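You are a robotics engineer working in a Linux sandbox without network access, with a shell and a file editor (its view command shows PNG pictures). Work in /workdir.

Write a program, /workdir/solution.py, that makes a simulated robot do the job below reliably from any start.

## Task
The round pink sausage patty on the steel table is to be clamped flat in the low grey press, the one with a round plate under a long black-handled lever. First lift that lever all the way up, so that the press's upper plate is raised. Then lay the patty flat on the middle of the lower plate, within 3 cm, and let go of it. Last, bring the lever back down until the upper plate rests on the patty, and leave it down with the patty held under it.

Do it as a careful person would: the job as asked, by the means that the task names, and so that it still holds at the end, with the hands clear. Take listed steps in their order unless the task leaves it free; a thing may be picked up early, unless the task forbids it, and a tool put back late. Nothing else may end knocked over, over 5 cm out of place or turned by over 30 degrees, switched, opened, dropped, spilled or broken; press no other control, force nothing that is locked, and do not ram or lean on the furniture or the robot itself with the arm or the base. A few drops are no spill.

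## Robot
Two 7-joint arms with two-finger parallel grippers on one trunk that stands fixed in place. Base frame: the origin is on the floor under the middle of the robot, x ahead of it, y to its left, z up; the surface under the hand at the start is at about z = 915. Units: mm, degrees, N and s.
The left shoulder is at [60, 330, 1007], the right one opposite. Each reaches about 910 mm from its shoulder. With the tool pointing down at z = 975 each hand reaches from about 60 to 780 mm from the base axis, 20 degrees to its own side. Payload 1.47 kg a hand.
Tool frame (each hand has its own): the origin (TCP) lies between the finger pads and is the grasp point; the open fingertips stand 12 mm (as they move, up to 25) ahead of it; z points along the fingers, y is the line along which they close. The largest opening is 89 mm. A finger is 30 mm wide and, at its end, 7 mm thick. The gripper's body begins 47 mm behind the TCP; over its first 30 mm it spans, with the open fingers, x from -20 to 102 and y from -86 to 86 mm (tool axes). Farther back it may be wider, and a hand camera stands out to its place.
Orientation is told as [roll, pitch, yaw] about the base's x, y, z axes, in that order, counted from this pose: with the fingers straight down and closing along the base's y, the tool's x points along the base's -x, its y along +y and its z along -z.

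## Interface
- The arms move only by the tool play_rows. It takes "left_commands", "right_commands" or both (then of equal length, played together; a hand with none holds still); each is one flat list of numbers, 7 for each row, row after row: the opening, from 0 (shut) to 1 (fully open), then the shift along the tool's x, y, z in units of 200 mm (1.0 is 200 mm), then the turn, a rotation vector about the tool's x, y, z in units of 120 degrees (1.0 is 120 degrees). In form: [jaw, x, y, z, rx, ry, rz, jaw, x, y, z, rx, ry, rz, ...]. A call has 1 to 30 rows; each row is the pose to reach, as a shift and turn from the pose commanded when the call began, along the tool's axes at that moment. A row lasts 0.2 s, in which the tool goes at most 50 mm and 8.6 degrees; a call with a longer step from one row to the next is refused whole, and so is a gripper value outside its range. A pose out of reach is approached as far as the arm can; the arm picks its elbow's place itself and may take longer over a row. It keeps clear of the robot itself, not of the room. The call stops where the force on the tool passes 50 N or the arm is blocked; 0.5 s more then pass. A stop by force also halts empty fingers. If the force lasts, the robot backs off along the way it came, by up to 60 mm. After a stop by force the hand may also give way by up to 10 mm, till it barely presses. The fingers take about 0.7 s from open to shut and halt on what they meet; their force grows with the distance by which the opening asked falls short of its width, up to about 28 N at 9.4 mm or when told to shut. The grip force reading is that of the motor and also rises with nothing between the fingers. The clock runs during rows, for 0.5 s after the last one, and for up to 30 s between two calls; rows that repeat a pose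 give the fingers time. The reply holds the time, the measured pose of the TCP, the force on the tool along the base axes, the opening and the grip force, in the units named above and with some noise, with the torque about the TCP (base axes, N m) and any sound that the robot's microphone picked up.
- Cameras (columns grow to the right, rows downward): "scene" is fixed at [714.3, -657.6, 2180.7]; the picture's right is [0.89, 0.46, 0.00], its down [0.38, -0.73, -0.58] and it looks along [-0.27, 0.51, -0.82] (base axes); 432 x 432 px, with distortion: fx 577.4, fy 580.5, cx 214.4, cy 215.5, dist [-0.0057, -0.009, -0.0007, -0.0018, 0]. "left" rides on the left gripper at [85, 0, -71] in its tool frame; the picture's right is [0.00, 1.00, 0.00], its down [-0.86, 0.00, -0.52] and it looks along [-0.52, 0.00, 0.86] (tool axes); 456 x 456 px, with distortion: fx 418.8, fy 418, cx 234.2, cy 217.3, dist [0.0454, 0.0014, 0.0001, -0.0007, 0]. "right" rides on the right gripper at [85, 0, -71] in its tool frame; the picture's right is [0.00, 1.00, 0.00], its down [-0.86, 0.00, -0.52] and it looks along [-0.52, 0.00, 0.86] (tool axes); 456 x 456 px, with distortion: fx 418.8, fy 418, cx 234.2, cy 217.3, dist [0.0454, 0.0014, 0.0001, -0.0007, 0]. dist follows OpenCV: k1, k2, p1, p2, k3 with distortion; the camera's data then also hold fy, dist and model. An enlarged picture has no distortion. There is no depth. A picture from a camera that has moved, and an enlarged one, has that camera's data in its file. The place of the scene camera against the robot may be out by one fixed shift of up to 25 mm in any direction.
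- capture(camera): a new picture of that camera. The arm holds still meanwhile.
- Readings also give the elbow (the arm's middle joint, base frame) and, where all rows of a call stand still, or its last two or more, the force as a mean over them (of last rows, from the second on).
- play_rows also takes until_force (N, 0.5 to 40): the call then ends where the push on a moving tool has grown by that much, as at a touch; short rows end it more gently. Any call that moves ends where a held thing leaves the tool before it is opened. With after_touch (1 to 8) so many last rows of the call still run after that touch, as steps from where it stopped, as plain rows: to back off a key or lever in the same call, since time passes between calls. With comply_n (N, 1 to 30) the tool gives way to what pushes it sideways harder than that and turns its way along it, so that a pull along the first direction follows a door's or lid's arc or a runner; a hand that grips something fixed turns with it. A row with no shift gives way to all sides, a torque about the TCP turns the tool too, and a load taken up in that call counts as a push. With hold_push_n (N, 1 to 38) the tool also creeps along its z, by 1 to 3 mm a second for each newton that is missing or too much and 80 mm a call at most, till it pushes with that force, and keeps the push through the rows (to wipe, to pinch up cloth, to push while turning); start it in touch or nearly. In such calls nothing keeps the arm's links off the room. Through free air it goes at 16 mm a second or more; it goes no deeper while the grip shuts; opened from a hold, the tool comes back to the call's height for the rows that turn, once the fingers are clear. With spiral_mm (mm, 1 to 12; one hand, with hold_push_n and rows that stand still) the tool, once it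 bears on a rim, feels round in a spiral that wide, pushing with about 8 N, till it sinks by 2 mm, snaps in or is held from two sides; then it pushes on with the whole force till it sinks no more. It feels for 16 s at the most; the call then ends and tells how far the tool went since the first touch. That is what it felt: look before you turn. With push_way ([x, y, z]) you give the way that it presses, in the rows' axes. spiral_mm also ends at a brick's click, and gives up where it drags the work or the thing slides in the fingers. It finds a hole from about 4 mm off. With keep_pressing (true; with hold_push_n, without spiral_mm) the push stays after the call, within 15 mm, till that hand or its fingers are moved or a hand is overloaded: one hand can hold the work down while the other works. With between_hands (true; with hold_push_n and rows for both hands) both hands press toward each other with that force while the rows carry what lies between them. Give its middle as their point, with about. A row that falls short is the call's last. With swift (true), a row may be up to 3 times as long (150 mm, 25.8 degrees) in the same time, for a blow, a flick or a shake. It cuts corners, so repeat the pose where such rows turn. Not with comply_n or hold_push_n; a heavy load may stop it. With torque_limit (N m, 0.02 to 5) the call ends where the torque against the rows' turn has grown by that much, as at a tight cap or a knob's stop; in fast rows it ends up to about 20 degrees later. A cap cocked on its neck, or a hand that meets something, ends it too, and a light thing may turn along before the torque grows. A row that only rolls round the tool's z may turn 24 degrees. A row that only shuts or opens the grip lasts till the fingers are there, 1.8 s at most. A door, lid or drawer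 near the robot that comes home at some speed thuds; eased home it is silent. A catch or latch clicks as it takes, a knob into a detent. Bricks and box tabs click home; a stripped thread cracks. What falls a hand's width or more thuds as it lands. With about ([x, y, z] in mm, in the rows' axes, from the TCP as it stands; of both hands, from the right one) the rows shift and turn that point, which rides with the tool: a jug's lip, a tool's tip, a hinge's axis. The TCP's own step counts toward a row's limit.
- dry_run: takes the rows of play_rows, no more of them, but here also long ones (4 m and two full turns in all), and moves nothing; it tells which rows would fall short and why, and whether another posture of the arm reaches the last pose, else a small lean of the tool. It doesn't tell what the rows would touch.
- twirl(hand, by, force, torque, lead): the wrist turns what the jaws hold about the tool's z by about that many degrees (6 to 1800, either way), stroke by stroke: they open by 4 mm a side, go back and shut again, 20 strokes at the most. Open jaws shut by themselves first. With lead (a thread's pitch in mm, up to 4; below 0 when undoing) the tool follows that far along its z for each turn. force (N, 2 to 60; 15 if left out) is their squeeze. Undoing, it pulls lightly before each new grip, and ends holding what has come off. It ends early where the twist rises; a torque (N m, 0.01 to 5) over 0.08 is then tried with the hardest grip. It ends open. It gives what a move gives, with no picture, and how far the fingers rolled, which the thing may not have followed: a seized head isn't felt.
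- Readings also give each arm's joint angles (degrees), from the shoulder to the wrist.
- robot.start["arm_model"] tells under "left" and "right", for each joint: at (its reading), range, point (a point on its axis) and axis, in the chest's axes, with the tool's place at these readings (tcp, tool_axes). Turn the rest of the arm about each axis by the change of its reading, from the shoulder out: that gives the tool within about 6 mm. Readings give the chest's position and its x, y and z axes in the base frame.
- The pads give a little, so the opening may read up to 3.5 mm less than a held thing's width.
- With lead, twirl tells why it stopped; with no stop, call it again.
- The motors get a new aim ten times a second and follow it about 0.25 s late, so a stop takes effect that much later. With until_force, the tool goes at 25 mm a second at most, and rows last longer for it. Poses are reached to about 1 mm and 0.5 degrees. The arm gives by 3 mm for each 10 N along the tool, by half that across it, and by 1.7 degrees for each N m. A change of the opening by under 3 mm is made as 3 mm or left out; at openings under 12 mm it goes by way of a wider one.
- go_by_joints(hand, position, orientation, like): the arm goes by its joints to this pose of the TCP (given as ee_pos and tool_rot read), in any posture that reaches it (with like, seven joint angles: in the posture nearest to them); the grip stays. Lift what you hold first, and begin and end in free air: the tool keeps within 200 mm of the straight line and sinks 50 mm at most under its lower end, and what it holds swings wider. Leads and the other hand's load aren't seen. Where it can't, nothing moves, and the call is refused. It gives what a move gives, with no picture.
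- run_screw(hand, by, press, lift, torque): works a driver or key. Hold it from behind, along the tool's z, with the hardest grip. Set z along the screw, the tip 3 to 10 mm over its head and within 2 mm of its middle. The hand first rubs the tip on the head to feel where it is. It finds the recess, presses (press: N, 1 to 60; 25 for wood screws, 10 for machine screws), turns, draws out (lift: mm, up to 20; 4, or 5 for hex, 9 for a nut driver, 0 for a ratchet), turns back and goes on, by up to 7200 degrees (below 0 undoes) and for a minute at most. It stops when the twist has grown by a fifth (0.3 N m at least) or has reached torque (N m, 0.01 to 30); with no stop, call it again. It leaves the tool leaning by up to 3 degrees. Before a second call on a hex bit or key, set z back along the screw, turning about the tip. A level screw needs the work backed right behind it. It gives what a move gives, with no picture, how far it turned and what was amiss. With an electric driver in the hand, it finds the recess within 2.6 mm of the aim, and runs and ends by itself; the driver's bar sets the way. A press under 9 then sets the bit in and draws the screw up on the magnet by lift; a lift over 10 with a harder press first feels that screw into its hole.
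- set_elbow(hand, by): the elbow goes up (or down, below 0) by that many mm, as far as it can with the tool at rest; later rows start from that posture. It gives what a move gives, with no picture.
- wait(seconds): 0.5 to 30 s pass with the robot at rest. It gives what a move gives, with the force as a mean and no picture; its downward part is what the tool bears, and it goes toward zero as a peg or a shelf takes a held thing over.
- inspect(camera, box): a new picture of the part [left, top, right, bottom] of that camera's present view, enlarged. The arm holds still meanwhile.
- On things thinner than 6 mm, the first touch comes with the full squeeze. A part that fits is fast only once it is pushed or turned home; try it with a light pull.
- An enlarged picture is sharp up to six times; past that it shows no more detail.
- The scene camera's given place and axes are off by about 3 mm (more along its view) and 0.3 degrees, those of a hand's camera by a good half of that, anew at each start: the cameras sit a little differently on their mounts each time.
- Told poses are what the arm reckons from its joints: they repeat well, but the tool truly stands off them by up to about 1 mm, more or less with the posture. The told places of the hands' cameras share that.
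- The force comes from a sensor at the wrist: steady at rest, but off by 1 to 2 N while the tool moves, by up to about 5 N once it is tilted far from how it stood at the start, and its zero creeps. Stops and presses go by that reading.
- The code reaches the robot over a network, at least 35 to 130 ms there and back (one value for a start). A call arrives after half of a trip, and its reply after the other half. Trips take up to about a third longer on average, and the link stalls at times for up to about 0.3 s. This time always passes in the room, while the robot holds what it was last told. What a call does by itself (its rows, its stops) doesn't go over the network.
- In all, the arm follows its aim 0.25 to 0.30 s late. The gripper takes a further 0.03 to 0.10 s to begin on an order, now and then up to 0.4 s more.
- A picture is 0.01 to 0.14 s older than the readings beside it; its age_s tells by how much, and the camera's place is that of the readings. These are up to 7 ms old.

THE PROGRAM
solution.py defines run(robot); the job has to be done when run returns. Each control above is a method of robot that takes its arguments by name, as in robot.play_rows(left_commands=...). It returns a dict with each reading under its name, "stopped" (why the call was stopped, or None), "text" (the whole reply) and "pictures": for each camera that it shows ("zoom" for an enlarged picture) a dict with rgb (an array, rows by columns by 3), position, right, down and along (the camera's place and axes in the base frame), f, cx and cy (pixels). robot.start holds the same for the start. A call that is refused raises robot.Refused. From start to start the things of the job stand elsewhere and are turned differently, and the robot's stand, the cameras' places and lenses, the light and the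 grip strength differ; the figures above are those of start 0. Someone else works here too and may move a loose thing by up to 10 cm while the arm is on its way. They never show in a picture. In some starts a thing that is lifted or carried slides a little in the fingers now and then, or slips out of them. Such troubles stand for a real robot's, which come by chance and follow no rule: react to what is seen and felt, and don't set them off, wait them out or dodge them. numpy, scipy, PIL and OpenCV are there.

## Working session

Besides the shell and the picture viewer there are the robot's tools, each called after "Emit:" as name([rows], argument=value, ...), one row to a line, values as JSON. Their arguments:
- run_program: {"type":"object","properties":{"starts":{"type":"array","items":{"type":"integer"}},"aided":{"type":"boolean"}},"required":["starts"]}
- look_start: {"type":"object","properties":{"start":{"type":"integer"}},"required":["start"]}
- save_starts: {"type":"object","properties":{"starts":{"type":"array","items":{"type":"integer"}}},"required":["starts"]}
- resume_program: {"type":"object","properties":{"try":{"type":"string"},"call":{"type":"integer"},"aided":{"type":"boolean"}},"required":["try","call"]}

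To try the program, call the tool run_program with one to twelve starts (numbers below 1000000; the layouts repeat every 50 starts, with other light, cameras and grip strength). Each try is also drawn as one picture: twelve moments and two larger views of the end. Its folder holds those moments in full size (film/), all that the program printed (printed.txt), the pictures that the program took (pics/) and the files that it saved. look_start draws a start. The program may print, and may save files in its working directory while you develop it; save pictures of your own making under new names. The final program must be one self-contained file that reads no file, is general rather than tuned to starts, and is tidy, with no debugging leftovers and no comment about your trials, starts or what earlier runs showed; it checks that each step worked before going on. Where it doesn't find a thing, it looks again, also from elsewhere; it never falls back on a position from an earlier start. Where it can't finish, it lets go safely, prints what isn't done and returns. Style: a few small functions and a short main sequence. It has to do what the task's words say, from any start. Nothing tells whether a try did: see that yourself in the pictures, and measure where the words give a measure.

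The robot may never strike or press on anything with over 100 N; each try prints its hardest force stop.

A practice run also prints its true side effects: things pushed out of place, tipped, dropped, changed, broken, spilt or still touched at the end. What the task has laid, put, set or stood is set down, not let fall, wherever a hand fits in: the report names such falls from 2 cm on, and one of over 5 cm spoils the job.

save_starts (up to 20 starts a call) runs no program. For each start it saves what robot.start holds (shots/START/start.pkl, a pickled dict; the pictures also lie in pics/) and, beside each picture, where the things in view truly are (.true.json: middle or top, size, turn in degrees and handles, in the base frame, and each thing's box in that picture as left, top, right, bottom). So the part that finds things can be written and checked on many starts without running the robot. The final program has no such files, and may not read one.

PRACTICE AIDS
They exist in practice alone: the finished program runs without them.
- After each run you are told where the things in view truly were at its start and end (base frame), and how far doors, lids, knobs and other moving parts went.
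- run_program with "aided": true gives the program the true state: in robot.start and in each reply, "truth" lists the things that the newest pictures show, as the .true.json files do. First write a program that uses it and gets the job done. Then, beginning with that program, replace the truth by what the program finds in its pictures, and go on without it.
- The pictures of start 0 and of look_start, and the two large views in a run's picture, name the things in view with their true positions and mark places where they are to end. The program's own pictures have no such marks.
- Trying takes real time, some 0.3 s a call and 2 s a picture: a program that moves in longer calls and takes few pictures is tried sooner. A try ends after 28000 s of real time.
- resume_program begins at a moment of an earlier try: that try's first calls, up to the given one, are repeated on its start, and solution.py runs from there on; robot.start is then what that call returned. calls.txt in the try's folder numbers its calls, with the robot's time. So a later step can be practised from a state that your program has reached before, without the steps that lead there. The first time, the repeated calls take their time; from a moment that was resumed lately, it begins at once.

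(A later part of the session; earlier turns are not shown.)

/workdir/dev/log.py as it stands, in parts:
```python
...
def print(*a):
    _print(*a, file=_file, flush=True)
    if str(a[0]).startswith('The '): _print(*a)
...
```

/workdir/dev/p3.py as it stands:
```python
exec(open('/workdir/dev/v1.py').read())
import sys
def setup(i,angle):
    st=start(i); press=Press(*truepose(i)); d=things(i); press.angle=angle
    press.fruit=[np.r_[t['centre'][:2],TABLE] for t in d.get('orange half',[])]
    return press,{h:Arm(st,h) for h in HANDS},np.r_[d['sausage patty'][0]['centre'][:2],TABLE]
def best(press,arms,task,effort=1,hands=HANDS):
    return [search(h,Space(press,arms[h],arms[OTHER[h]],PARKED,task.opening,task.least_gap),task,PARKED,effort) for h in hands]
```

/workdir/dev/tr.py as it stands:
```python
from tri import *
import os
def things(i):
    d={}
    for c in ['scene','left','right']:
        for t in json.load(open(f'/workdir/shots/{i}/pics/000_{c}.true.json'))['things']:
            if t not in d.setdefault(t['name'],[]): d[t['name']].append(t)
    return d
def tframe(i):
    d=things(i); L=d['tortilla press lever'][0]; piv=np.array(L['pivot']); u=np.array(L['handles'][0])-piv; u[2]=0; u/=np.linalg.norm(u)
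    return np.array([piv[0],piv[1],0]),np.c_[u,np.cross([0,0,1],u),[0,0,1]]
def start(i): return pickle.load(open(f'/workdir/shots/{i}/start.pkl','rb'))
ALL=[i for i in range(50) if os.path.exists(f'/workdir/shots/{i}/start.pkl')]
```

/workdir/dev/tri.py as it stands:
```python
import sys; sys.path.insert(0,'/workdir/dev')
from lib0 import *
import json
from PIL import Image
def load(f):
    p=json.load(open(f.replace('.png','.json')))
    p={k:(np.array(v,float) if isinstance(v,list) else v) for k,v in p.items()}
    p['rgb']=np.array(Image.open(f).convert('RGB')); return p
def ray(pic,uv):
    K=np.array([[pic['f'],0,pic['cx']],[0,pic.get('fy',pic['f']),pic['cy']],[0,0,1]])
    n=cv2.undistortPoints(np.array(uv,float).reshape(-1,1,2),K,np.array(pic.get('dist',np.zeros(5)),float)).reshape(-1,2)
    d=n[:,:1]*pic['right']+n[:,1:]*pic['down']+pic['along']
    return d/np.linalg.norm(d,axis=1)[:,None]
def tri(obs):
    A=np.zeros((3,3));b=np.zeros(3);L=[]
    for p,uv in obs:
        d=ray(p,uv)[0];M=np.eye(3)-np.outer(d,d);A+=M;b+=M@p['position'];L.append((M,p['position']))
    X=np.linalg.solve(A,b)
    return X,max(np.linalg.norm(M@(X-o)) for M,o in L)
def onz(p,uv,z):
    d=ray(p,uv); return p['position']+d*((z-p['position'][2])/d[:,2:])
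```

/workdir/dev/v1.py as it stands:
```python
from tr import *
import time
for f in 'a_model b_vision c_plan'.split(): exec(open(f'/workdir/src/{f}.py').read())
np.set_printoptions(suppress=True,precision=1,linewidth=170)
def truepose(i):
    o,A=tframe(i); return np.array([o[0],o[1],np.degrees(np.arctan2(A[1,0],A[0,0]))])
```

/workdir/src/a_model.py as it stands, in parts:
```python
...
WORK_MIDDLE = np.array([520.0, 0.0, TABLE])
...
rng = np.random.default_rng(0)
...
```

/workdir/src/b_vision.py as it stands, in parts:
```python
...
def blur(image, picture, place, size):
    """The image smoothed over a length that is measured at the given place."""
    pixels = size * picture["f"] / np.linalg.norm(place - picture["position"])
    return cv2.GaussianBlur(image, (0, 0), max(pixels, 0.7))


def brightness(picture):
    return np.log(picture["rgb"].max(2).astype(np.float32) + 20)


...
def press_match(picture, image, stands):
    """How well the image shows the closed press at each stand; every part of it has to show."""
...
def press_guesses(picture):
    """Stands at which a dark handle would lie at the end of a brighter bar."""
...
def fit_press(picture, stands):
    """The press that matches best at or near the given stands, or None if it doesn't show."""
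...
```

Emit:
run_program(starts=[401,407,414,419,423,426,430,435,441,444,448,460])

```text
start 401: the program ran to its end; ended at 267 s after 152 calls; force stops 0; side effects: none; picture: runs/032_start401/film.png
truly, at the start (base frame, mm): tortilla press lever middle [443.0, -81.0, 978.0], turned to 95.0 degrees (shut 0.0, open 102.0); sausage patty middle [602.0, 131.0, 921.0], turned 95.0 degrees; tortilla press plate top [527.0, -84.0, 930.0], turned -91.0 degrees; citrus press lever middle [647.0, 334.0, 1294.0], turned to -0.0 degrees (shut 0.0, open 110.0); juice glass middle [401.0, 510.0, 958.0], turned -91.0 degrees; orange half middle [487.0, 191.0, 933.0], turned -91.0 degrees; orange half middle [509.0, 104.0, 933.0], turned -91.0 degrees; can opener crank middle [548.0, -478.0, 1274.0], turned to 0.0 degrees (shut 0.0, open 360.0); can opener head middle [553.0, -424.0, 1147.0], slid to 0.0 (shut 0.0, open 85.0)
truly, at the end (base frame, mm): tortilla press lever middle [442.0, -81.0, 965.0], turned to 99.4 degrees (shut 0.0, open 102.0); sausage patty middle [524.0, -88.0, 936.0], turned 121.0 degrees; tortilla press plate top [527.0, -84.0, 930.0], turned -91.0 degrees
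truly, parts that move: tortilla press lever turns from 0 (shut) to 102 (open) degrees: 95 at the start, -0 to 100 on the way, 99.4 at the end; citrus press lever turns from 0 (shut) to 110 (open) degrees: -0 at the start, -0 to -0 on the way, -0 at the end; can opener crank turns from 0 (shut) to 360 (open) degrees: 0 at the start, 0 to 0 on the way, 0 at the end; can opener head slides from 0 (shut) to 85 (open) mm: 0 at the start, 0 to 0 on the way, 0 at the end; rolling pin drawer slides from 0 (shut) to 338 (open) mm: 0 at the start, 0 to 0 on the way, 0 at the end; scoop drawer slides from 0 (shut) to 338 (open) mm: 0 at the start, 0 to 0 on the way, 0 at the end

start 407: the program ran to its end; ended at 358 s after 165 calls; force stops 0; side effects: none; picture: runs/032_start407/film.png
truly, at the start (base frame, mm): tortilla press lever middle [770.0, 58.0, 978.0], turned to 95.0 degrees (shut 0.0, open 102.0); sausage patty middle [507.0, -333.0, 921.0], turned 130.0 degrees; tortilla press plate top [686.0, 62.0, 930.0], turned 88.0 degrees; citrus press lever middle [558.0, -353.0, 1294.0], turned to -0.0 degrees (shut 0.0, open 110.0); dough ball middle [358.0, -124.0, 939.0], turned 88.0 degrees; blender plug middle [241.0, -620.0, 990.0], turned 88.0 degrees; blender jug middle [434.0, -683.0, 1168.0], turned 88.0 degrees; blender lid middle [432.0, -708.0, 1277.0], turned 88.0 degrees; dough ball middle [361.0, -44.0, 939.0], turned 88.0 degrees; small cookie sheet middle [361.0, -44.0, 927.0], turned 88.0 degrees; blender cord middle [294.0, -651.0, 928.0]
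truly, at the end (base frame, mm): tortilla press lever middle [771.0, 58.0, 965.0], turned to 99.3 degrees (shut 0.0, open 102.0); sausage patty middle [692.0, 48.0, 936.0], turned -101.0 degrees; tortilla press plate top [686.0, 62.0, 930.0], turned 88.0 degrees
truly, parts that move: tortilla press lever turns from 0 (shut) to 102 (open) degrees: 95 at the start, -0 to 100 on the way, 99.3 at the end; citrus press lever turns from 0 (shut) to 110 (open) degrees: -0 at the start, -0 to -0 on the way, -0 at the end; can opener head slides from 0 (shut) to 85 (open) mm: 0 at the start, 0 to 0 on the way, 0 at the end; can opener crank turns from 0 (shut) to 360 (open) degrees: 0 at the start, 0 to 0 on the way, 0 at the end; scoop drawer slides from 0 (shut) to 338 (open) mm: 0 at the start, 0 to 0 on the way, 0 at the end; blender speed dial turns from 0 (shut) to 120 (open) degrees: 0 at the start, 0 to 0 on the way, 0 at the end

start 414: the program ran to its end; ended at 288 s after 145 calls; force stops 0; side effects: none; picture: runs/032_start414/film.png
truly, at the start (base frame, mm): tortilla press lever middle [466.0, -94.0, 978.0], turned to 95.0 degrees (shut 0.0, open 102.0); sausage patty middle [567.0, 191.0, 921.0], turned -98.0 degrees; tortilla press plate top [550.0, -98.0, 930.0], turned -93.0 degrees; orange half middle [433.0, 220.0, 933.0], turned -93.0 degrees; juice glass middle [438.0, 498.0, 958.0], turned -93.0 degrees; citrus press lever middle [680.0, 316.0, 1294.0], turned to -0.0 degrees (shut 0.0, open 110.0); orange half middle [453.0, 133.0, 933.0], turned -93.0 degrees; can opener crank middle [560.0, -493.0, 1274.0], turned to 0.0 degrees (shut 0.0, open 360.0)
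truly, at the end (base frame, mm): tortilla press lever middle [465.0, -94.0, 965.0], turned to 99.5 degrees (shut 0.0, open 102.0); sausage patty middle [552.0, -98.0, 936.0], turned -107.0 degrees; tortilla press plate top [550.0, -98.0, 930.0], turned -93.0 degrees
truly, parts that move: tortilla press lever turns from 0 (shut) to 102 (open) degrees: 95 at the start, -0 to 100.2 on the way, 99.5 at the end; citrus press lever turns from 0 (shut) to 110 (open) degrees: -0 at the start, -0 to -0 on the way, -0 at the end; can opener crank turns from 0 (shut) to 360 (open) degrees: 0 at the start, 0 to 0 on the way, 0 at the end; can opener head slides from 0 (shut) to 85 (open) mm: 0 at the start, 0 to 0 on the way, 0 at the end; rolling pin drawer slides from 0 (shut) to 338 (open) mm: 0 at the start, 0 to 0 on the way, 0 at the end; scoop drawer slides from 0 (shut) to 338 (open) mm: 0 at the start, 0 to 0 on the way, 0 at the end

start 419: the program ran to its end; ended at 221 s after 126 calls; force stops 0; side effects: none; picture: runs/032_start419/film.png
truly, at the start (base frame, mm): tortilla press lever middle [471.0, -94.0, 978.0], turned to 95.0 degrees (shut 0.0, open 102.0); sausage patty middle [643.0, 153.0, 921.0], turned 26.0 degrees; tortilla press plate top [554.0, -100.0, 930.0], turned -94.0 degrees; orange half middle [409.0, 184.0, 933.0], turned -94.0 degrees; juice glass middle [456.0, 499.0, 958.0], turned -94.0 degrees; citrus press lever middle [694.0, 312.0, 1294.0], turned to -0.0 degrees (shut 0.0, open 110.0); orange half middle [427.0, 97.0, 933.0], turned -94.0 degrees; can opener crank middle [557.0, -495.0, 1274.0], turned to 0.0 degrees (shut 0.0, open 360.0)
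truly, at the end (base frame, mm): tortilla press lever middle [470.0, -94.0, 966.0], turned to 99.2 degrees (shut 0.0, open 102.0); sausage patty middle [558.0, -99.0, 936.0], turned 0.0 degrees; tortilla press plate top [554.0, -100.0, 930.0], turned -94.0 degrees
truly, parts that move: tortilla press lever turns from 0 (shut) to 102 (open) degrees: 95 at the start, -0 to 100 on the way, 99.2 at the end; citrus press lever turns from 0 (shut) to 110 (open) degrees: -0 at the start, -0 to -0 on the way, -0 at the end; can opener crank turns from 0 (shut) to 360 (open) degrees: 0 at the start, 0 to 0 on the way, 0 at the end; can opener head slides from 0 (shut) to 85 (open) mm: 0 at the start, 0 to 0 on the way, 0 at the end; rolling pin drawer slides from 0 (shut) to 338 (open) mm: 0 at the start, 0 to 0 on the way, 0 at the end; scoop drawer slides from 0 (shut) to 338 (open) mm: 0 at the start, 0 to 0 on the way, 0 at the end

start 423: the program ran to its end; ended at 313 s after 159 calls; force stops 0; side effects: none; picture: runs/032_start423/film.png
truly, at the start (base frame, mm): tortilla press lever middle [750.0, 225.0, 978.0], turned to 95.0 degrees (shut 0.0, open 102.0); sausage patty middle [507.0, -190.0, 921.0], turned 40.0 degrees; tortilla press plate top [667.0, 219.0, 930.0], turned 94.0 degrees; citrus press lever middle [584.0, -207.0, 1294.0], turned to -0.0 degrees (shut 0.0, open 110.0); blender plug middle [298.0, -506.0, 990.0], turned 94.0 degrees; blender cord middle [354.0, -532.0, 928.0]; blender middle [497.0, -573.0, 990.0], turned 94.0 degrees; dough ball middle [360.0, -1.0, 939.0], turned 94.0 degrees; dough ball middle [350.0, 159.0, 939.0], turned 94.0 degrees
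truly, at the end (base frame, mm): tortilla press lever middle [751.0, 225.0, 966.0], turned to 99.2 degrees (shut 0.0, open 102.0); sausage patty middle [665.0, 221.0, 936.0], turned 14.0 degrees; tortilla press plate top [667.0, 219.0, 930.0], turned 94.0 degrees
truly, parts that move: tortilla press lever turns from 0 (shut) to 102 (open) degrees: 95 at the start, -0 to 100.1 on the way, 99.2 at the end; citrus press lever turns from 0 (shut) to 110 (open) degrees: -0 at the start, -0 to -0 on the way, -0 at the end; rolling pin drawer slides from 0 (shut) to 338 (open) mm: 0 at the start, 0 to 0 on the way, 0 at the end

start 426: the program ran to its end; ended at 214 s after 115 calls; force stops 0; side effects: none; picture: runs/032_start426/film.png
truly, at the start (base frame, mm): tortilla press lever middle [426.0, -58.0, 978.0], turned to 95.0 degrees (shut 0.0, open 102.0); sausage patty middle [566.0, 170.0, 921.0], turned 21.0 degrees; tortilla press plate top [510.0, -55.0, 930.0], turned -88.0 degrees; can opener head middle [557.0, -394.0, 1147.0], slid to 0.0 (shut 0.0, open 85.0); can opener crank middle [555.0, -448.0, 1274.0], turned to 0.0 degrees (shut 0.0, open 360.0); orange half middle [441.0, 215.0, 933.0], turned -88.0 degrees; juice glass middle [349.0, 529.0, 958.0], turned -88.0 degrees; orange half middle [468.0, 130.0, 933.0], turned -88.0 degrees
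truly, at the end (base frame, mm): tortilla press lever middle [426.0, -58.0, 966.0], turned to 99.3 degrees (shut 0.0, open 102.0); sausage patty middle [509.0, -54.0, 936.0], turned 44.0 degrees; tortilla press plate top [510.0, -55.0, 930.0], turned -88.0 degrees
truly, parts that move: tortilla press lever turns from 0 (shut) to 102 (open) degrees: 95 at the start, -0 to 100.1 on the way, 99.3 at the end; can opener head slides from 0 (shut) to 85 (open) mm: 0 at the start, 0 to 0 on the way, 0 at the end; can opener crank turns from 0 (shut) to 360 (open) degrees: 0 at the start, 0 to 0 on the way, 0 at the end; rolling pin drawer slides from 0 (shut) to 338 (open) mm: 0 at the start, 0 to 0 on the way, 0 at the end; scoop drawer slides from 0 (shut) to 338 (open) mm: 0 at the start, 0 to 0 on the way, 0 at the end

start 430: the program ran to its end; ended at 329 s after 132 calls; force stops 0; side effects: patty doesn't lie flat; picture: runs/032_start430/film.png
truly, at the start (base frame, mm): tortilla press lever middle [735.0, 227.0, 978.0], turned to 95.0 degrees (shut 0.0, open 102.0); sausage patty middle [436.0, -147.0, 921.0], turned 104.0 degrees; citrus press lever middle [587.0, -211.0, 1294.0], turned to -0.0 degrees (shut 0.0, open 110.0); blender plug middle [314.0, -522.0, 990.0], turned 96.0 degrees; blender jug middle [514.0, -556.0, 1168.0], turned 96.0 degrees; blender cord middle [371.0, -546.0, 928.0]; blender middle [517.0, -581.0, 990.0], turned 96.0 degrees; dough ball middle [355.0, -15.0, 939.0], turned 96.0 degrees; dough ball middle [338.0, 144.0, 939.0], turned 96.0 degrees
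truly, at the end (base frame, mm): tortilla press lever middle [542.0, 206.0, 1124.0], turned to -0.0 degrees (shut 0.0, open 102.0); sausage patty middle [444.0, -15.0, 939.0], turned 115.0 degrees; tortilla press plate top [652.0, 218.0, 930.0], turned 96.0 degrees
truly, parts that move: tortilla press lever turns from 0 (shut) to 102 (open) degrees: 95 at the start, -0 to 95 on the way, -0 at the end; citrus press lever turns from 0 (shut) to 110 (open) degrees: -0 at the start, -0 to -0 on the way, -0 at the end; rolling pin drawer slides from 0 (shut) to 338 (open) mm: 0 at the start, 0 to 0 on the way, 0 at the end; scoop drawer slides from 0 (shut) to 338 (open) mm: 0 at the start, 0 to 0 on the way, 0 at the end
The patty is not clamped in the press: it could not be brought onto the plate

start 435: the program ran to its end; ended at 211 s after 113 calls; force stops 0; side effects: none; picture: runs/032_start435/film.png
truly, at the start (base frame, mm): tortilla press lever middle [486.0, -111.0, 978.0], turned to 95.0 degrees (shut 0.0, open 102.0); sausage patty middle [677.0, 155.0, 921.0], turned -96.0 degrees; tortilla press plate top [570.0, -111.0, 930.0], turned -90.0 degrees; juice glass middle [432.0, 479.0, 958.0], turned -90.0 degrees; citrus press lever middle [681.0, 309.0, 1294.0], turned to -0.0 degrees (shut 0.0, open 110.0); orange half middle [499.0, 162.0, 933.0], turned -90.0 degrees; orange half middle [523.0, 76.0, 933.0], turned -90.0 degrees
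truly, at the end (base frame, mm): tortilla press lever middle [485.0, -111.0, 966.0], turned to 99.3 degrees (shut 0.0, open 102.0); sausage patty middle [569.0, -111.0, 936.0], turned -84.0 degrees; tortilla press plate top [570.0, -111.0, 930.0], turned -90.0 degrees
truly, parts that move: tortilla press lever turns from 0 (shut) to 102 (open) degrees: 95 at the start, -0 to 100.1 on the way, 99.3 at the end; citrus press lever turns from 0 (shut) to 110 (open) degrees: -0 at the start, -0 to -0 on the way, -0 at the end; can opener head slides from 0 (shut) to 85 (open) mm: 0 at the start, 0 to 0 on the way, 0 at the end; can opener crank turns from 0 (shut) to 360 (open) degrees: 0 at the start, 0 to 0 on the way, 0 at the end; rolling pin drawer slides from 0 (shut) to 338 (open) mm: 0 at the start, 0 to 0 on the way, 0 at the end; scoop drawer slides from 0 (shut) to 338 (open) mm: 0 at the start, 0 to 0 on the way, 0 at the end

start 441: the program ran to its end; ended at 264 s after 126 calls; force stops 0; side effects: none; picture: runs/032_start441/film.png
truly, at the start (base frame, mm): tortilla press lever middle [432.0, -126.0, 978.0], turned to 95.0 degrees (shut 0.0, open 102.0); sausage patty middle [685.0, 220.0, 921.0], turned -154.0 degrees; tortilla press plate top [516.0, -128.0, 930.0], turned -91.0 degrees; juice glass middle [390.0, 465.0, 958.0], turned -91.0 degrees; citrus press lever middle [636.0, 289.0, 1294.0], turned to -0.0 degrees (shut 0.0, open 110.0); orange half middle [496.0, 145.0, 933.0], turned -91.0 degrees; strawberry middle [454.0, 632.0, 947.0], turned -91.0 degrees; orange half middle [518.0, 59.0, 933.0], turned -91.0 degrees; can opener crank middle [537.0, -523.0, 1274.0], turned to 0.0 degrees (shut 0.0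, open 360.0)
truly, at the end (base frame, mm): tortilla press lever middle [431.0, -126.0, 965.0], turned to 99.3 degrees (shut 0.0, open 102.0); sausage patty middle [519.0, -129.0, 936.0], turned 114.0 degrees; tortilla press plate top [516.0, -128.0, 930.0], turned -91.0 degrees
truly, parts that move: tortilla press lever turns from 0 (shut) to 102 (open) degrees: 95 at the start, -0 to 100.1 on the way, 99.3 at the end; citrus press lever turns from 0 (shut) to 110 (open) degrees: -0 at the start, -0 to -0 on the way, -0 at the end; can opener crank turns from 0 (shut) to 360 (open) degrees: 0 at the start, 0 to 0 on the way, 0 at the end; can opener head slides from 0 (shut) to 85 (open) mm: 0 at the start, 0 to 0 on the way, 0 at the end; rolling pin drawer slides from 0 (shut) to 338 (open) mm: 0 at the start, 0 to 0 on the way, 0 at the end; scoop drawer slides from 0 (shut) to 338 (open) mm: 0 at the start, 0 to 0 on the way, 0 at the end; blender speed dial turns from 0 (shut) to 120 (open) degrees: 0 at the start, 0 to 0 on the way, 0 at the end

start 444: the program ran to its end; ended at 205 s after 114 calls; force stops 0; side effects: none; picture: runs/032_start444/film.png
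truly, at the start (base frame, mm): tortilla press lever middle [435.0, -61.0, 978.0], turned to 95.0 degrees (shut 0.0, open 102.0); sausage patty middle [542.0, 238.0, 921.0], turned -55.0 degrees; citrus press lever middle [628.0, 359.0, 1294.0], turned to -0.0 degrees (shut 0.0, open 110.0); can opener head middle [554.0, -401.0, 1147.0], slid to 0.0 (shut 0.0, open 85.0); orange half middle [386.0, 263.0, 933.0], turned -90.0 degrees; orange half middle [410.0, 177.0, 933.0], turned -90.0 degrees; juice glass middle [377.0, 528.0, 958.0], turned -90.0 degrees
truly, at the end (base frame, mm): tortilla press lever middle [434.0, -61.0, 964.0], turned to 99.9 degrees (shut 0.0, open 102.0); sausage patty middle [520.0, -64.0, 936.0], turned -107.0 degrees; tortilla press plate top [519.0, -61.0, 930.0], turned -90.0 degrees
truly, parts that move: tortilla press lever turns from 0 (shut) to 102 (open) degrees: 95 at the start, -0 to 100.1 on the way, 99.9 at the end; citrus press lever turns from 0 (shut) to 110 (open) degrees: -0 at the start, -0 to -0 on the way, -0 at the end; can opener head slides from 0 (shut) to 85 (open) mm: 0 at the start, 0 to 0 on the way, 0 at the end

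start 448: the program ran to its end; ended at 339 s after 178 calls; force stops 0; side effects: none; picture: runs/032_start448/film.png
truly, at the start (base frame, mm): tortilla press lever middle [393.0, -122.0, 978.0], turned to 95.0 degrees (shut 0.0, open 102.0); sausage patty middle [555.0, 122.0, 921.0], turned 1.0 degrees; tortilla press plate top [477.0, -131.0, 930.0], turned -96.0 degrees; citrus press lever middle [632.0, 274.0, 1294.0], turned to -0.0 degrees (shut 0.0, open 110.0); juice glass middle [402.0, 471.0, 958.0], turned -96.0 degrees; orange half middle [379.0, 188.0, 933.0], turned -96.0 degrees; orange half middle [394.0, 99.0, 933.0], turned -96.0 degrees; can opener crank middle [463.0, -526.0, 1274.0], turned to 0.0 degrees (shut 0.0, open 360.0); can opener head middle [473.0, -473.0, 1147.0], slid to 0.0 (shut 0.0, open 85.0)
truly, at the end (base frame, mm): tortilla press lever middle [392.0, -122.0, 966.0], turned to 99.2 degrees (shut 0.0, open 102.0); sausage patty middle [479.0, -132.0, 936.0], turned 49.0 degrees; tortilla press plate top [477.0, -131.0, 930.0], turned -96.0 degrees; can opener crank middle [463.0, -526.0, 1274.0], turned to 0.0 degrees (shut 0.0, open 360.0)
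truly, parts that move: tortilla press lever turns from 0 (shut) to 102 (open) degrees: 95 at the start, -0 to 100.1 on the way, 99.2 at the end; citrus press lever turns from 0 (shut) to 110 (open) degrees: -0 at the start, -0 to -0 on the way, -0 at the end; can opener crank turns from 0 (shut) to 360 (open) degrees: 0 at the start, 0 to 0 on the way, 0 at the end; can opener head slides from 0 (shut) to 85 (open) mm: 0 at the start, 0 to 0 on the way, 0 at the end; rolling pin drawer slides from 0 (shut) to 338 (open) mm: 0 at the start, 0 to 0 on the way, 0 at the end; scoop drawer slides from 0 (shut) to 338 (open) mm: 0 at the start, 0 to 0 on the way, 0 at the end

start 460: the program ran to its end; ended at 29 s after 20 calls; force stops 0; side effects: none; picture: runs/032_start460/film.png
truly, at the start (base frame, mm): tortilla press lever middle [432.0, -97.0, 978.0], turned to 95.0 degrees (shut 0.0, open 102.0); sausage patty middle [592.0, 142.0, 921.0], turned -122.0 degrees; tortilla press plate top [515.0, -105.0, 930.0], turned -96.0 degrees; orange half middle [362.0, 184.0, 933.0], turned -96.0 degrees; juice glass middle [434.0, 496.0, 958.0], turned -96.0 degrees; citrus press lever middle [666.0, 302.0, 1294.0], turned to -0.0 degrees (shut 0.0, open 110.0); orange half middle [377.0, 96.0, 933.0], turned -96.0 degrees; can opener crank middle [507.0, -500.0, 1274.0], turned to 0.0 degrees (shut 0.0, open 360.0); can opener head middle [516.0, -447.0, 1147.0], slid to 0.0 (shut 0.0, open 85.0)
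truly, at the end (base frame, mm): tortilla press lever middle [432.0, -97.0, 978.0], turned to 95.0 degrees (shut 0.0, open 102.0); sausage patty middle [592.0, 142.0, 921.0], turned -122.0 degrees; tortilla press plate top [515.0, -105.0, 930.0], turned -96.0 degrees; orange half middle [362.0, 184.0, 933.0], turned -96.0 degrees; orange half middle [377.0, 96.0, 933.0], turned -96.0 degrees; citrus press lever middle [666.0, 302.0, 1294.0], turned to -0.0 degrees (shut 0.0, open 110.0); juice glass middle [434.0, 496.0, 958.0], turned -96.0 degrees
truly, parts that move: tortilla press lever turns from 0 (shut) to 102 (open) degrees: 95 at the start, 95 to 95 on the way, 95 at the end; citrus press lever turns from 0 (shut) to 110 (open) degrees: -0 at the start, -0 to -0 on the way, -0 at the end; can opener crank turns from 0 (shut) to 360 (open) degrees: 0 at the start, 0 to 0 on the way, 0 at the end; can opener head slides from 0 (shut) to 85 (open) mm: 0 at the start, 0 to 0 on the way, 0 at the end
The patty is not clamped in the press: the press could not be measured
```

View /workdir/runs/032_start460/film.png

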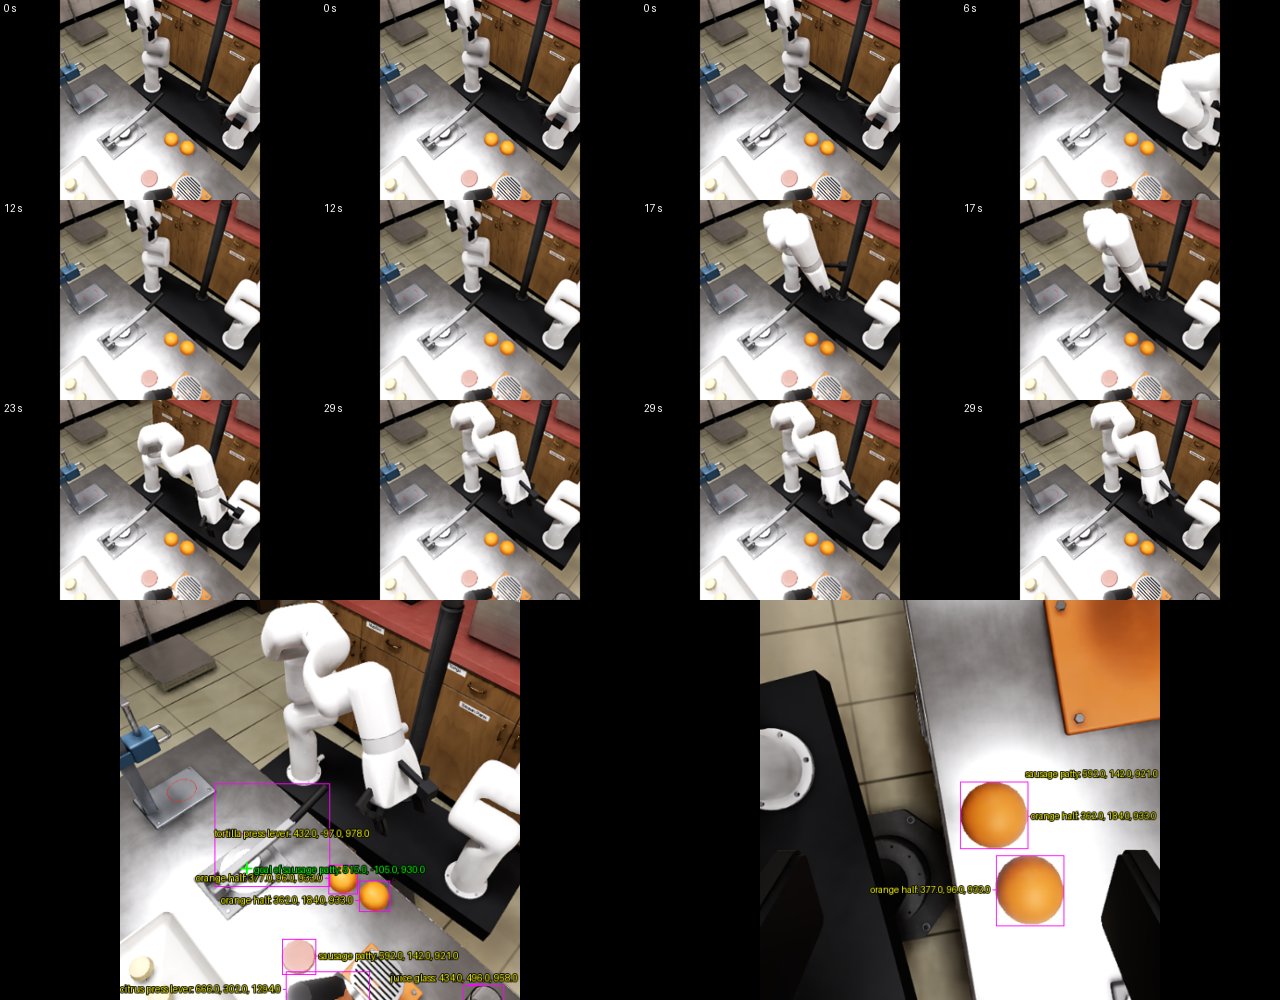

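View /workdir/runs/032_start430/film.png

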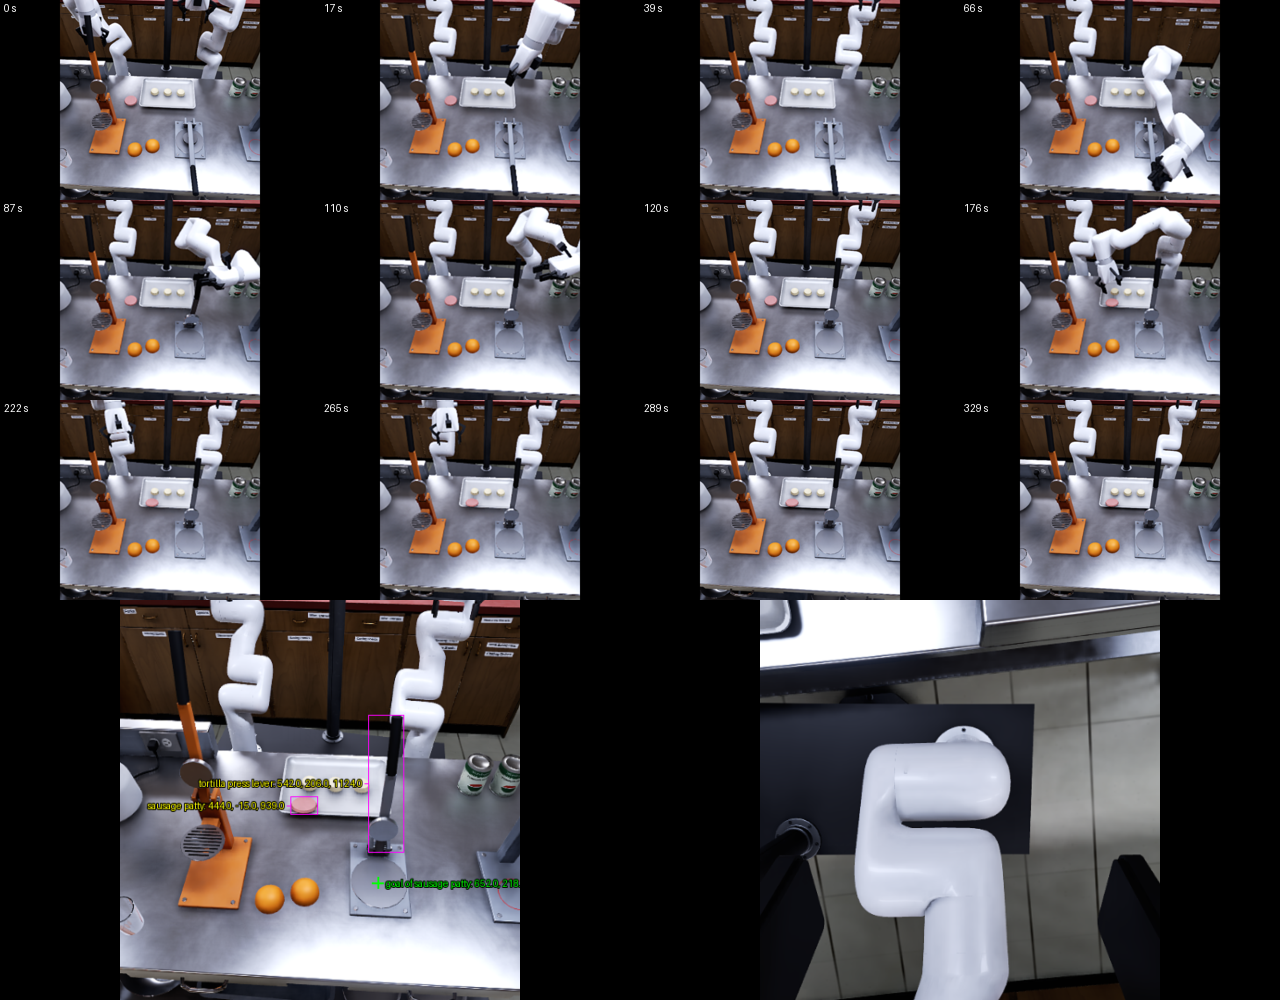

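```bash
cd /workdir; ls runs/032_start460 runs/032_start460/pics runs/032_start430/pics; cat runs/032_start460/calls.txt | cut -c1-200; tail -50 runs/032_start430/calls.txt | cut -c1-200; ls dev; cat mont.py
```

```text
runs/032_start430/pics:
000_left.json
000_left.png
000_right.json
000_right.png
000_scene.json
000_scene.png
001_scene.json
001_scene.png
015_left.json
015_left.png
020_scene.json
020_scene.png
078_scene.json
078_scene.png
079_scene.json
079_scene.png
089_left.json
089_left.png
091_left.json
091_left.png
100_left.json
100_left.png
107_scene.json
107_scene.png
108_scene.json
108_scene.png
112_right.json
112_right.png
117_scene.json
117_scene.png
121_right.json
121_right.png
126_scene.json
126_scene.png
130_right.json
130_right.png
135_scene.json
135_scene.png
139_right.json
139_right.png
144_scene.json
144_scene.png
148_right.json
148_right.png
153_scene.json
153_scene.png
157_right.json
157_right.png

runs/032_start460:
calls.txt
film
film.png
pics
printed.txt
solution.py

runs/032_start460/pics:
000_left.json
000_left.png
000_right.json
000_right.png
000_scene.json
000_scene.png
001_scene.json
001_scene.png
015_right.json
015_right.png
020_right.json
020_right.png
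025_right.json
025_right.png
1 0.1 s capture
2 4.9 s go_by_joints
3 6.3 s go_by_joints
4 7.7 s go_by_joints
5 9.1 s go_by_joints
6 10.5 s go_by_joints
7 12.0 s go_by_joints
8 13.4 s go_by_joints
9 15.9 s go_by_joints
10 17.3 s go_by_joints
11 18.8 s go_by_joints
12 18.9 s capture
13 21.5 s go_by_joints
14 22.6 s go_by_joints
15 23.7 s go_by_joints
16 23.8 s capture
17 26.4 s go_by_joints
18 27.4 s go_by_joints
19 28.7 s go_by_joints
20 28.8 s capture
82 194.5 s go_by_joints
83 194.6 s capture
84 205.8 s capture
85 207.8 s go_by_joints
86 209.3 s go_by_joints
87 210.7 s go_by_joints
88 210.8 s capture
89 222.4 s go_by_joints
90 224.6 s go_by_joints
91 225.9 s go_by_joints
92 226.1 s capture
93 228.0 s go_by_joints
94 230.2 s go_by_joints
95 231.5 s go_by_joints
96 231.6 s capture
97 244.0 s go_by_joints
98 245.4 s go_by_joints
99 247.6 s go_by_joints
100 247.7 s capture
101 250.5 s go_by_joints
102 251.8 s go_by_joints
103 253.3 s go_by_joints
104 253.4 s capture
105 264.6 s go_by_joints
106 266.8 s go_by_joints
107 268.1 s go_by_joints
108 268.2 s capture
109 270.3 s go_by_joints
110 272.5 s go_by_joints
111 273.9 s go_by_joints
112 274.0 s capture
113 286.3 s go_by_joints
114 287.7 s go_by_joints
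115 289.0 s go_by_joints
116 289.2 s capture
117 291.9 s go_by_joints
118 293.3 s go_by_joints
119 294.8 s go_by_joints
120 294.9 s capture
121 306.1 s go_by_joints
122 307.5 s go_by_joints
123 309.0 s go_by_joints
124 309.1 s capture
125 311.1 s go_by_joints
126 312.5 s go_by_joints
127 314.0 s go_by_joints
128 314.1 s capture
129 325.8 s go_by_joints
130 327.1 s go_by_joints
131 328.6 s go_by_joints
cmpq.py
col.py
d41.py
data013.pkl
e1.py
e10.py
e2.py
e3.py
e4.py
e5.py
e6.py
e7.py
e8.py
e9.py
ed1.py
ed2.py
ed3.py
ed4.py
ed5.py
ed6.py
ev.py
ev2.py
ev3.py
ev3r.py
fp.py
fr.py
kin.py
l1.py
la.pkl
la.py
la2.py
lag.py
lagmax.py
lg.sh
lib0.py
log.py
ov41.py
p1.py
p10.py
p11.py
p12.py
p13.py
p14.py
p15.py
p2.py
p3.py
p4.py
p5.py
p6.py
p7.py
p8.py
p9.py
pk.py
scenefit0.pkl
scenefit1.pkl
sheet.py
sub.py
sw.sh
t1.py
t2.py
t3.py
t4.py
t5.py
t6.py
t7.py
t8.py
t9.py
tq.py
tr.py
tri.py
v1.py
v10.py
v2.py
v2a.txt
v2b.txt
v3.py
v4.py
v5.py
v6.py
v6a.txt
v6b.txt
v7.py
v8.py
v9.py
import sys,numpy as np
from PIL import Image,ImageDraw
def mont(files,out,cols=4,size=432,labels=None):
    rows=(len(files)+cols-1)//cols
    M=Image.new('RGB',(cols*size,rows*size))
    for k,f in enumerate(files):
        im=(Image.open(f) if isinstance(f,str) else Image.fromarray(f)).convert('RGB').resize((size,size),Image.LANCZOS)
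        ImageDraw.Draw(im).text((3,3),labels[k] if labels else (f[-30:] if isinstance(f,str) else str(k)),fill=(0,255,0))
        M.paste(im,((k%cols)*size,(k//cols)*size))
    M.save(out)
if __name__=='__main__':
    mont(sys.argv[4:],sys.argv[1],int(sys.argv[2]),int(sys.argv[3]))
```

```bash
cd /workdir && sed -n 60,84p runs/032_start430/calls.txt; ls shots | wc -l; ls shots | tr '\n' ' '; echo; cat dev/v2.py | head -50; python3 mont.py pics/m1.png 3 432 runs/032_start460/pics/001_scene.png runs/032_start460/pics/015_right.png runs/032_start460/pics/020_right.png runs/032_start430/pics/091_left.png runs/032_start430/pics/100_left.png runs/032_start430/pics/112_right.png; nproc
```

```text
60 119.6 s capture
61 145.6 s play_rows
62 148.0 s go_by_joints
63 149.3 s go_by_joints
64 150.6 s go_by_joints
65 151.9 s go_by_joints
66 154.0 s go_by_joints
67 155.3 s go_by_joints
68 155.4 s capture
69 160.9 s play_rows
70 161.0 s capture
71 165.3 s play_rows
72 166.8 s play_rows
73 168.5 s play_rows
74 170.6 s play_rows
75 172.0 s play_rows
76 176.1 s play_rows
77 176.2 s capture
78 189.1 s go_by_joints
79 190.3 s go_by_joints
80 191.9 s go_by_joints
81 193.2 s go_by_joints
82 194.5 s go_by_joints
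83 194.6 s capture
84 205.8 s capture
49
0 1 10 11 12 13 14 15 16 17 18 19 2 20 21 22 23 24 25 26 27 28 29 3 30 31 33 34 35 36 37 38 39 4 40 41 42 43 44 45 46 47 48 49 5 6 7 8 9 
from v1 import *
res={}
for i in map(int,sys.argv[2:]) if sys.argv[2:] else ALL[int(sys.argv[1])::2]:
    pic=start(i)['pictures']['scene']; t=time.time()
    c=press_guesses(pic)
    P=fit_press(pic,c); p=P.stand; e=p-truepose(i); e[2]=(e[2]+180)%360-180; t=time.time()-t
    far=c[(np.linalg.norm(c[:,:2]-p[:2],axis=1)>60)|(np.abs((c[:,2]-p[2]+180)%360-180)>20)]
    P2=fit_press(pic,far)
    print(i,len(c),e,f'{P.match:.3f} second {P2.match if P2 else 0:.3f} t {t:.1f} lever',lever_angle(pic,P),flush=True); res[i]=p
pickle.dump(res,open(f'scenefit{sys.argv[1]}.pkl','wb'))
2
```

View /workdir/pics/m1.png

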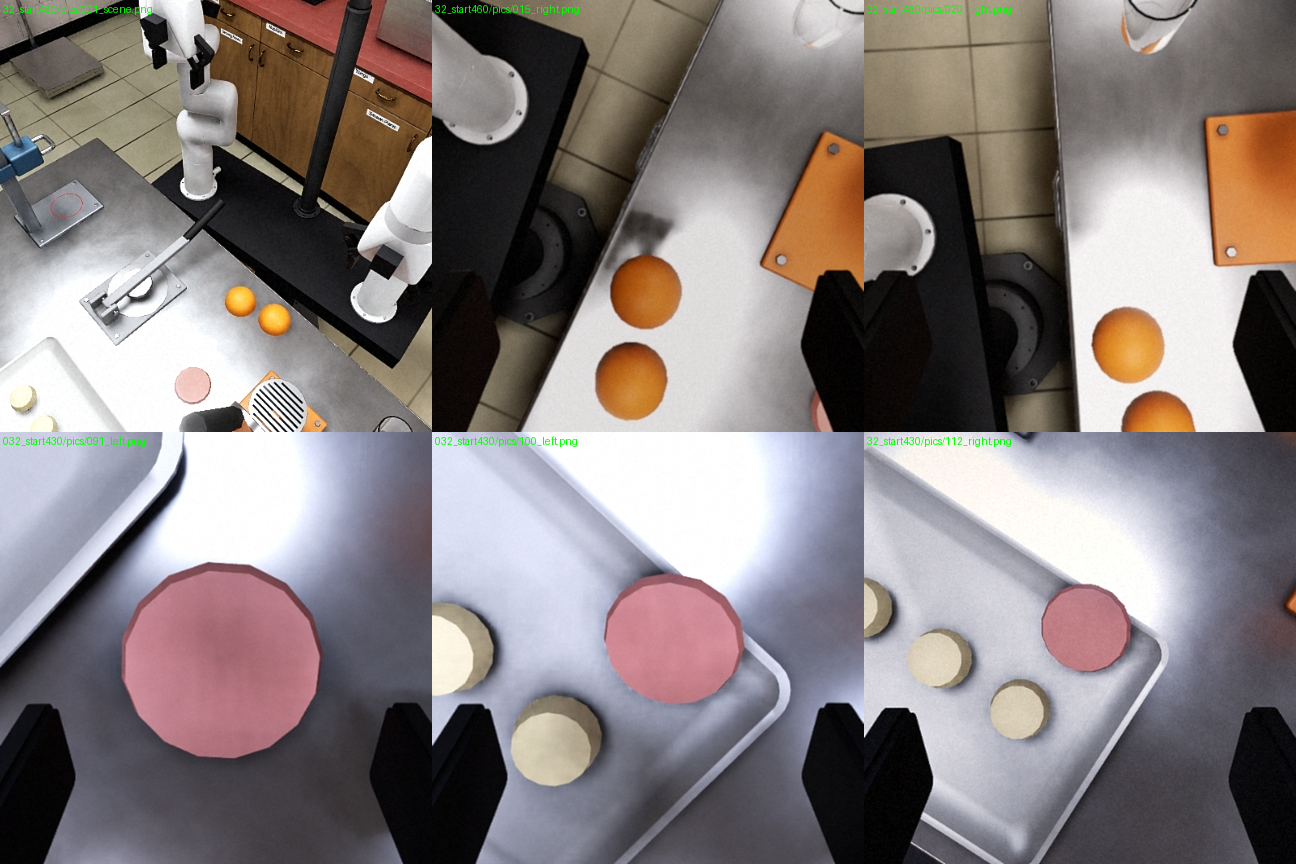

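```bash
cd /workdir/dev && cat v1.py | head -50; cat ev3.py | head -60; ls ../shots/10 ../shots/10/pics
```

```text
from tr import *
import time
for f in 'a_model b_vision c_plan'.split(): exec(open(f'/workdir/src/{f}.py').read())
np.set_printoptions(suppress=True,precision=1,linewidth=170)
def truepose(i):
    o,A=tframe(i); return np.array([o[0],o[1],np.degrees(np.arctan2(A[1,0],A[0,0]))])
from p3 import *
import pickle,glob
old=pinkness
def mk(LO,HI,k,sm):
  def new(picture):
    rgb=picture["rgb"].astype(np.float32)
    red, green, blue = np.moveaxis(rgb, 2, 0)
    usual = np.interp(red, [40, 140, 230, 255], [22, 60, 60, 36])
    if sm:
        return (((red - green - k*(green-blue)) / usual - LO) / (HI-LO)).clip(0, 1) * ((blue + 14 - 0.42 * red) / 6).clip(0, 1)
    not_orange = np.minimum((red - green - k * (green - blue)) / 10, (blue + 14 - 0.42 * red) / 6)
    return (((red - green) / usual - LO) / (HI-LO)).clip(0, 1) * not_orange.clip(0, 1)
  return new
V={'old':old,'a':mk(.25,.75,1.3,0),'b':mk(.25,1,1.3,0),'c':mk(.3,.9,1.8,0),'d':mk(.15,.7,1,1),'e':mk(.2,.8,.8,1)}
data=pickle.load(open('data013.pkl','rb'))
items=[(f,int(f.split('start')[1].split('/')[0])%50,p) for f,p in data]
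items+=[(f'/workdir/shots/{i}/pics/000_scene.png',i,None) for i in ALL]
res=[]
for f,i,p in items[int(sys.argv[1])::2]:
    press,_,t=setup(i,5); pic=load(f)
    if p is None: p=t
    P=on_bench(press); near=np.linalg.norm(P-p,axis=1)
    row=[]
    for k,fn in V.items():
        im=fn(pic); row.append((find_disc(pic,im,P[near<50],PATTY_RADIUS,PATTY_HEIGHT)[1],find_disc(pic,im,P[near>110],PATTY_RADIUS,PATTY_HEIGHT)[1]))
    res.append((f,row))
pickle.dump((list(V),res),open(f'/tmp/ev3_{sys.argv[1]}.pkl','wb'))
../shots/10:
pics
start.pkl

../shots/10/pics:
000_left.json
000_left.png
000_left.true.json
000_right.json
000_right.png
000_right.true.json
000_scene.json
000_scene.png
000_scene.true.json
```

```bash
cd /workdir/dev && cat tr.py; cat p3.py | head -40; cat > g1.py <<'EOF'
from p3 import *
pic=load('/workdir/runs/032_start460/pics/001_scene.png')
tp=truepose(10); print('true',tp)
c=press_guesses(pic); print(len(c))
near=(np.linalg.norm(c[:,:2]-tp[:2],axis=1)<60)&(np.abs((c[:,2]-tp[2]+180)%360-180)<15)
print('near',near.sum())
im=blur(brightness(pic),pic,WORK_MIDDLE,1)
for name,cc in (('all',c),('near',c[near]),('far',c[~near]),('rand',tp+rng.uniform(-1,1,(8000,3))*[45,45,4])):
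    P=fit_press(pic,cc)
    print(name,P and (P.stand, float(press_match(pic,im,P.stand[None])[0])))
EOF
python3 g1.py
```

```text
from tri import *
import os
def things(i):
    d={}
    for c in ['scene','left','right']:
        for t in json.load(open(f'/workdir/shots/{i}/pics/000_{c}.true.json'))['things']:
            if t not in d.setdefault(t['name'],[]): d[t['name']].append(t)
    return d
def tframe(i):
    d=things(i); L=d['tortilla press lever'][0]; piv=np.array(L['pivot']); u=np.array(L['handles'][0])-piv; u[2]=0; u/=np.linalg.norm(u)
    return np.array([piv[0],piv[1],0]),np.c_[u,np.cross([0,0,1],u),[0,0,1]]
def start(i): return pickle.load(open(f'/workdir/shots/{i}/start.pkl','rb'))
ALL=[i for i in range(50) if os.path.exists(f'/workdir/shots/{i}/start.pkl')]
exec(open('/workdir/dev/v1.py').read())
import sys
def setup(i,angle):
    st=start(i); press=Press(*truepose(i)); d=things(i); press.angle=angle
    press.fruit=[np.r_[t['centre'][:2],TABLE] for t in d.get('orange half',[])]
    return press,{h:Arm(st,h) for h in HANDS},np.r_[d['sausage patty'][0]['centre'][:2],TABLE]
def best(press,arms,task,effort=1,hands=HANDS):
    return [search(h,Space(press,arms[h],arms[OTHER[h]],PARKED,task.opening,task.least_gap),task,PARKED,effort) for h in hands]
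true [ 595.  -113.   174.4]
36327
near 1034
all (array([345.6, 420. , 267.7]), 0.1355183517879617)
near (array([ 600.3, -124.2,  174.8]), 0.19526647781131762)
far (array([345.6, 420. , 267.8]), 0.1351479029902785)
rand (array([ 600.3, -124.1,  174.8]), 0.19575100126825629)
```

Emit:
save_starts(starts=[1000,1001,1002,1003,1004,1005,1006,1007,1008,1009,1010,1011,1012,1013,1014,1015,1016,1017,1018,1019])

```text
shots/1000: start.pkl, pics/000_scene.true.json, pics/000_right.true.json, pics/000_left.true.json
shots/1001: start.pkl, pics/000_scene.true.json, pics/000_right.true.json, pics/000_left.true.json
shots/1002: start.pkl, pics/000_scene.true.json, pics/000_right.true.json, pics/000_left.true.json
shots/1003: start.pkl, pics/000_scene.true.json, pics/000_right.true.json, pics/000_left.true.json
shots/1004: start.pkl, pics/000_scene.true.json, pics/000_right.true.json, pics/000_left.true.json
shots/1005: start.pkl, pics/000_scene.true.json, pics/000_right.true.json, pics/000_left.true.json
shots/1006: start.pkl, pics/000_scene.true.json, pics/000_right.true.json, pics/000_left.true.json
shots/1007: start.pkl, pics/000_scene.true.json, pics/000_right.true.json, pics/000_left.true.json
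shots/1008: start.pkl, pics/000_scene.true.json, pics/000_right.true.json, pics/000_left.true.json
shots/1009: start.pkl, pics/000_scene.true.json, pics/000_right.true.json, pics/000_left.true.json
shots/1010: start.pkl, pics/000_scene.true.json, pics/000_right.true.json, pics/000_left.true.json
shots/1011: start.pkl, pics/000_scene.true.json, pics/000_right.true.json, pics/000_left.true.json
shots/1012: start.pkl, pics/000_scene.true.json, pics/000_right.true.json, pics/000_left.true.json
shots/1013: start.pkl, pics/000_scene.true.json, pics/000_right.true.json, pics/000_left.true.json
shots/1014: start.pkl, pics/000_scene.true.json, pics/000_right.true.json, pics/000_left.true.json
shots/1015: start.pkl, pics/000_scene.true.json, pics/000_right.true.json, pics/000_left.true.json
shots/1016: start.pkl, pics/000_scene.true.json, pics/000_right.true.json, pics/000_left.true.json
shots/1017: start.pkl, pics/000_scene.true.json, pics/000_right.true.json, pics/000_left.true.json
shots/1018: start.pkl, pics/000_scene.true.json, pics/000_right.true.json, pics/000_left.true.json
shots/1019: start.pkl, pics/000_scene.true.json, pics/000_right.true.json, pics/000_left.true.json
```

Emit:
save_starts(starts=[1020,1021,1022,1023,1024,1025,1026,1027,1028,1029,1030,1031,1033,1034,1035,1036,1037,1038,1039,1040])

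```text
shots/1020: start.pkl, pics/000_scene.true.json, pics/000_right.true.json, pics/000_left.true.json
shots/1021: start.pkl, pics/000_scene.true.json, pics/000_right.true.json, pics/000_left.true.json
shots/1022: start.pkl, pics/000_scene.true.json, pics/000_right.true.json, pics/000_left.true.json
shots/1023: start.pkl, pics/000_scene.true.json, pics/000_right.true.json, pics/000_left.true.json
shots/1024: start.pkl, pics/000_scene.true.json, pics/000_right.true.json, pics/000_left.true.json
shots/1025: start.pkl, pics/000_scene.true.json, pics/000_right.true.json, pics/000_left.true.json
shots/1026: start.pkl, pics/000_scene.true.json, pics/000_right.true.json, pics/000_left.true.json
shots/1027: start.pkl, pics/000_scene.true.json, pics/000_right.true.json, pics/000_left.true.json
shots/1028: start.pkl, pics/000_scene.true.json, pics/000_right.true.json, pics/000_left.true.json
shots/1029: start.pkl, pics/000_scene.true.json, pics/000_right.true.json, pics/000_left.true.json
shots/1030: start.pkl, pics/000_scene.true.json, pics/000_right.true.json, pics/000_left.true.json
shots/1031: start.pkl, pics/000_scene.true.json, pics/000_right.true.json, pics/000_left.true.json
shots/1033: start.pkl, pics/000_scene.true.json, pics/000_right.true.json, pics/000_left.true.json
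shots/1034: start.pkl, pics/000_scene.true.json, pics/000_right.true.json, pics/000_left.true.json
shots/1035: start.pkl, pics/000_scene.true.json, pics/000_right.true.json, pics/000_left.true.json
shots/1036: start.pkl, pics/000_scene.true.json, pics/000_right.true.json, pics/000_left.true.json
shots/1037: start.pkl, pics/000_scene.true.json, pics/000_right.true.json, pics/000_left.true.json
shots/1038: start.pkl, pics/000_scene.true.json, pics/000_right.true.json, pics/000_left.true.json
shots/1039: start.pkl, pics/000_scene.true.json, pics/000_right.true.json, pics/000_left.true.json
shots/1040: start.pkl, pics/000_scene.true.json, pics/000_right.true.json, pics/000_left.true.json
```

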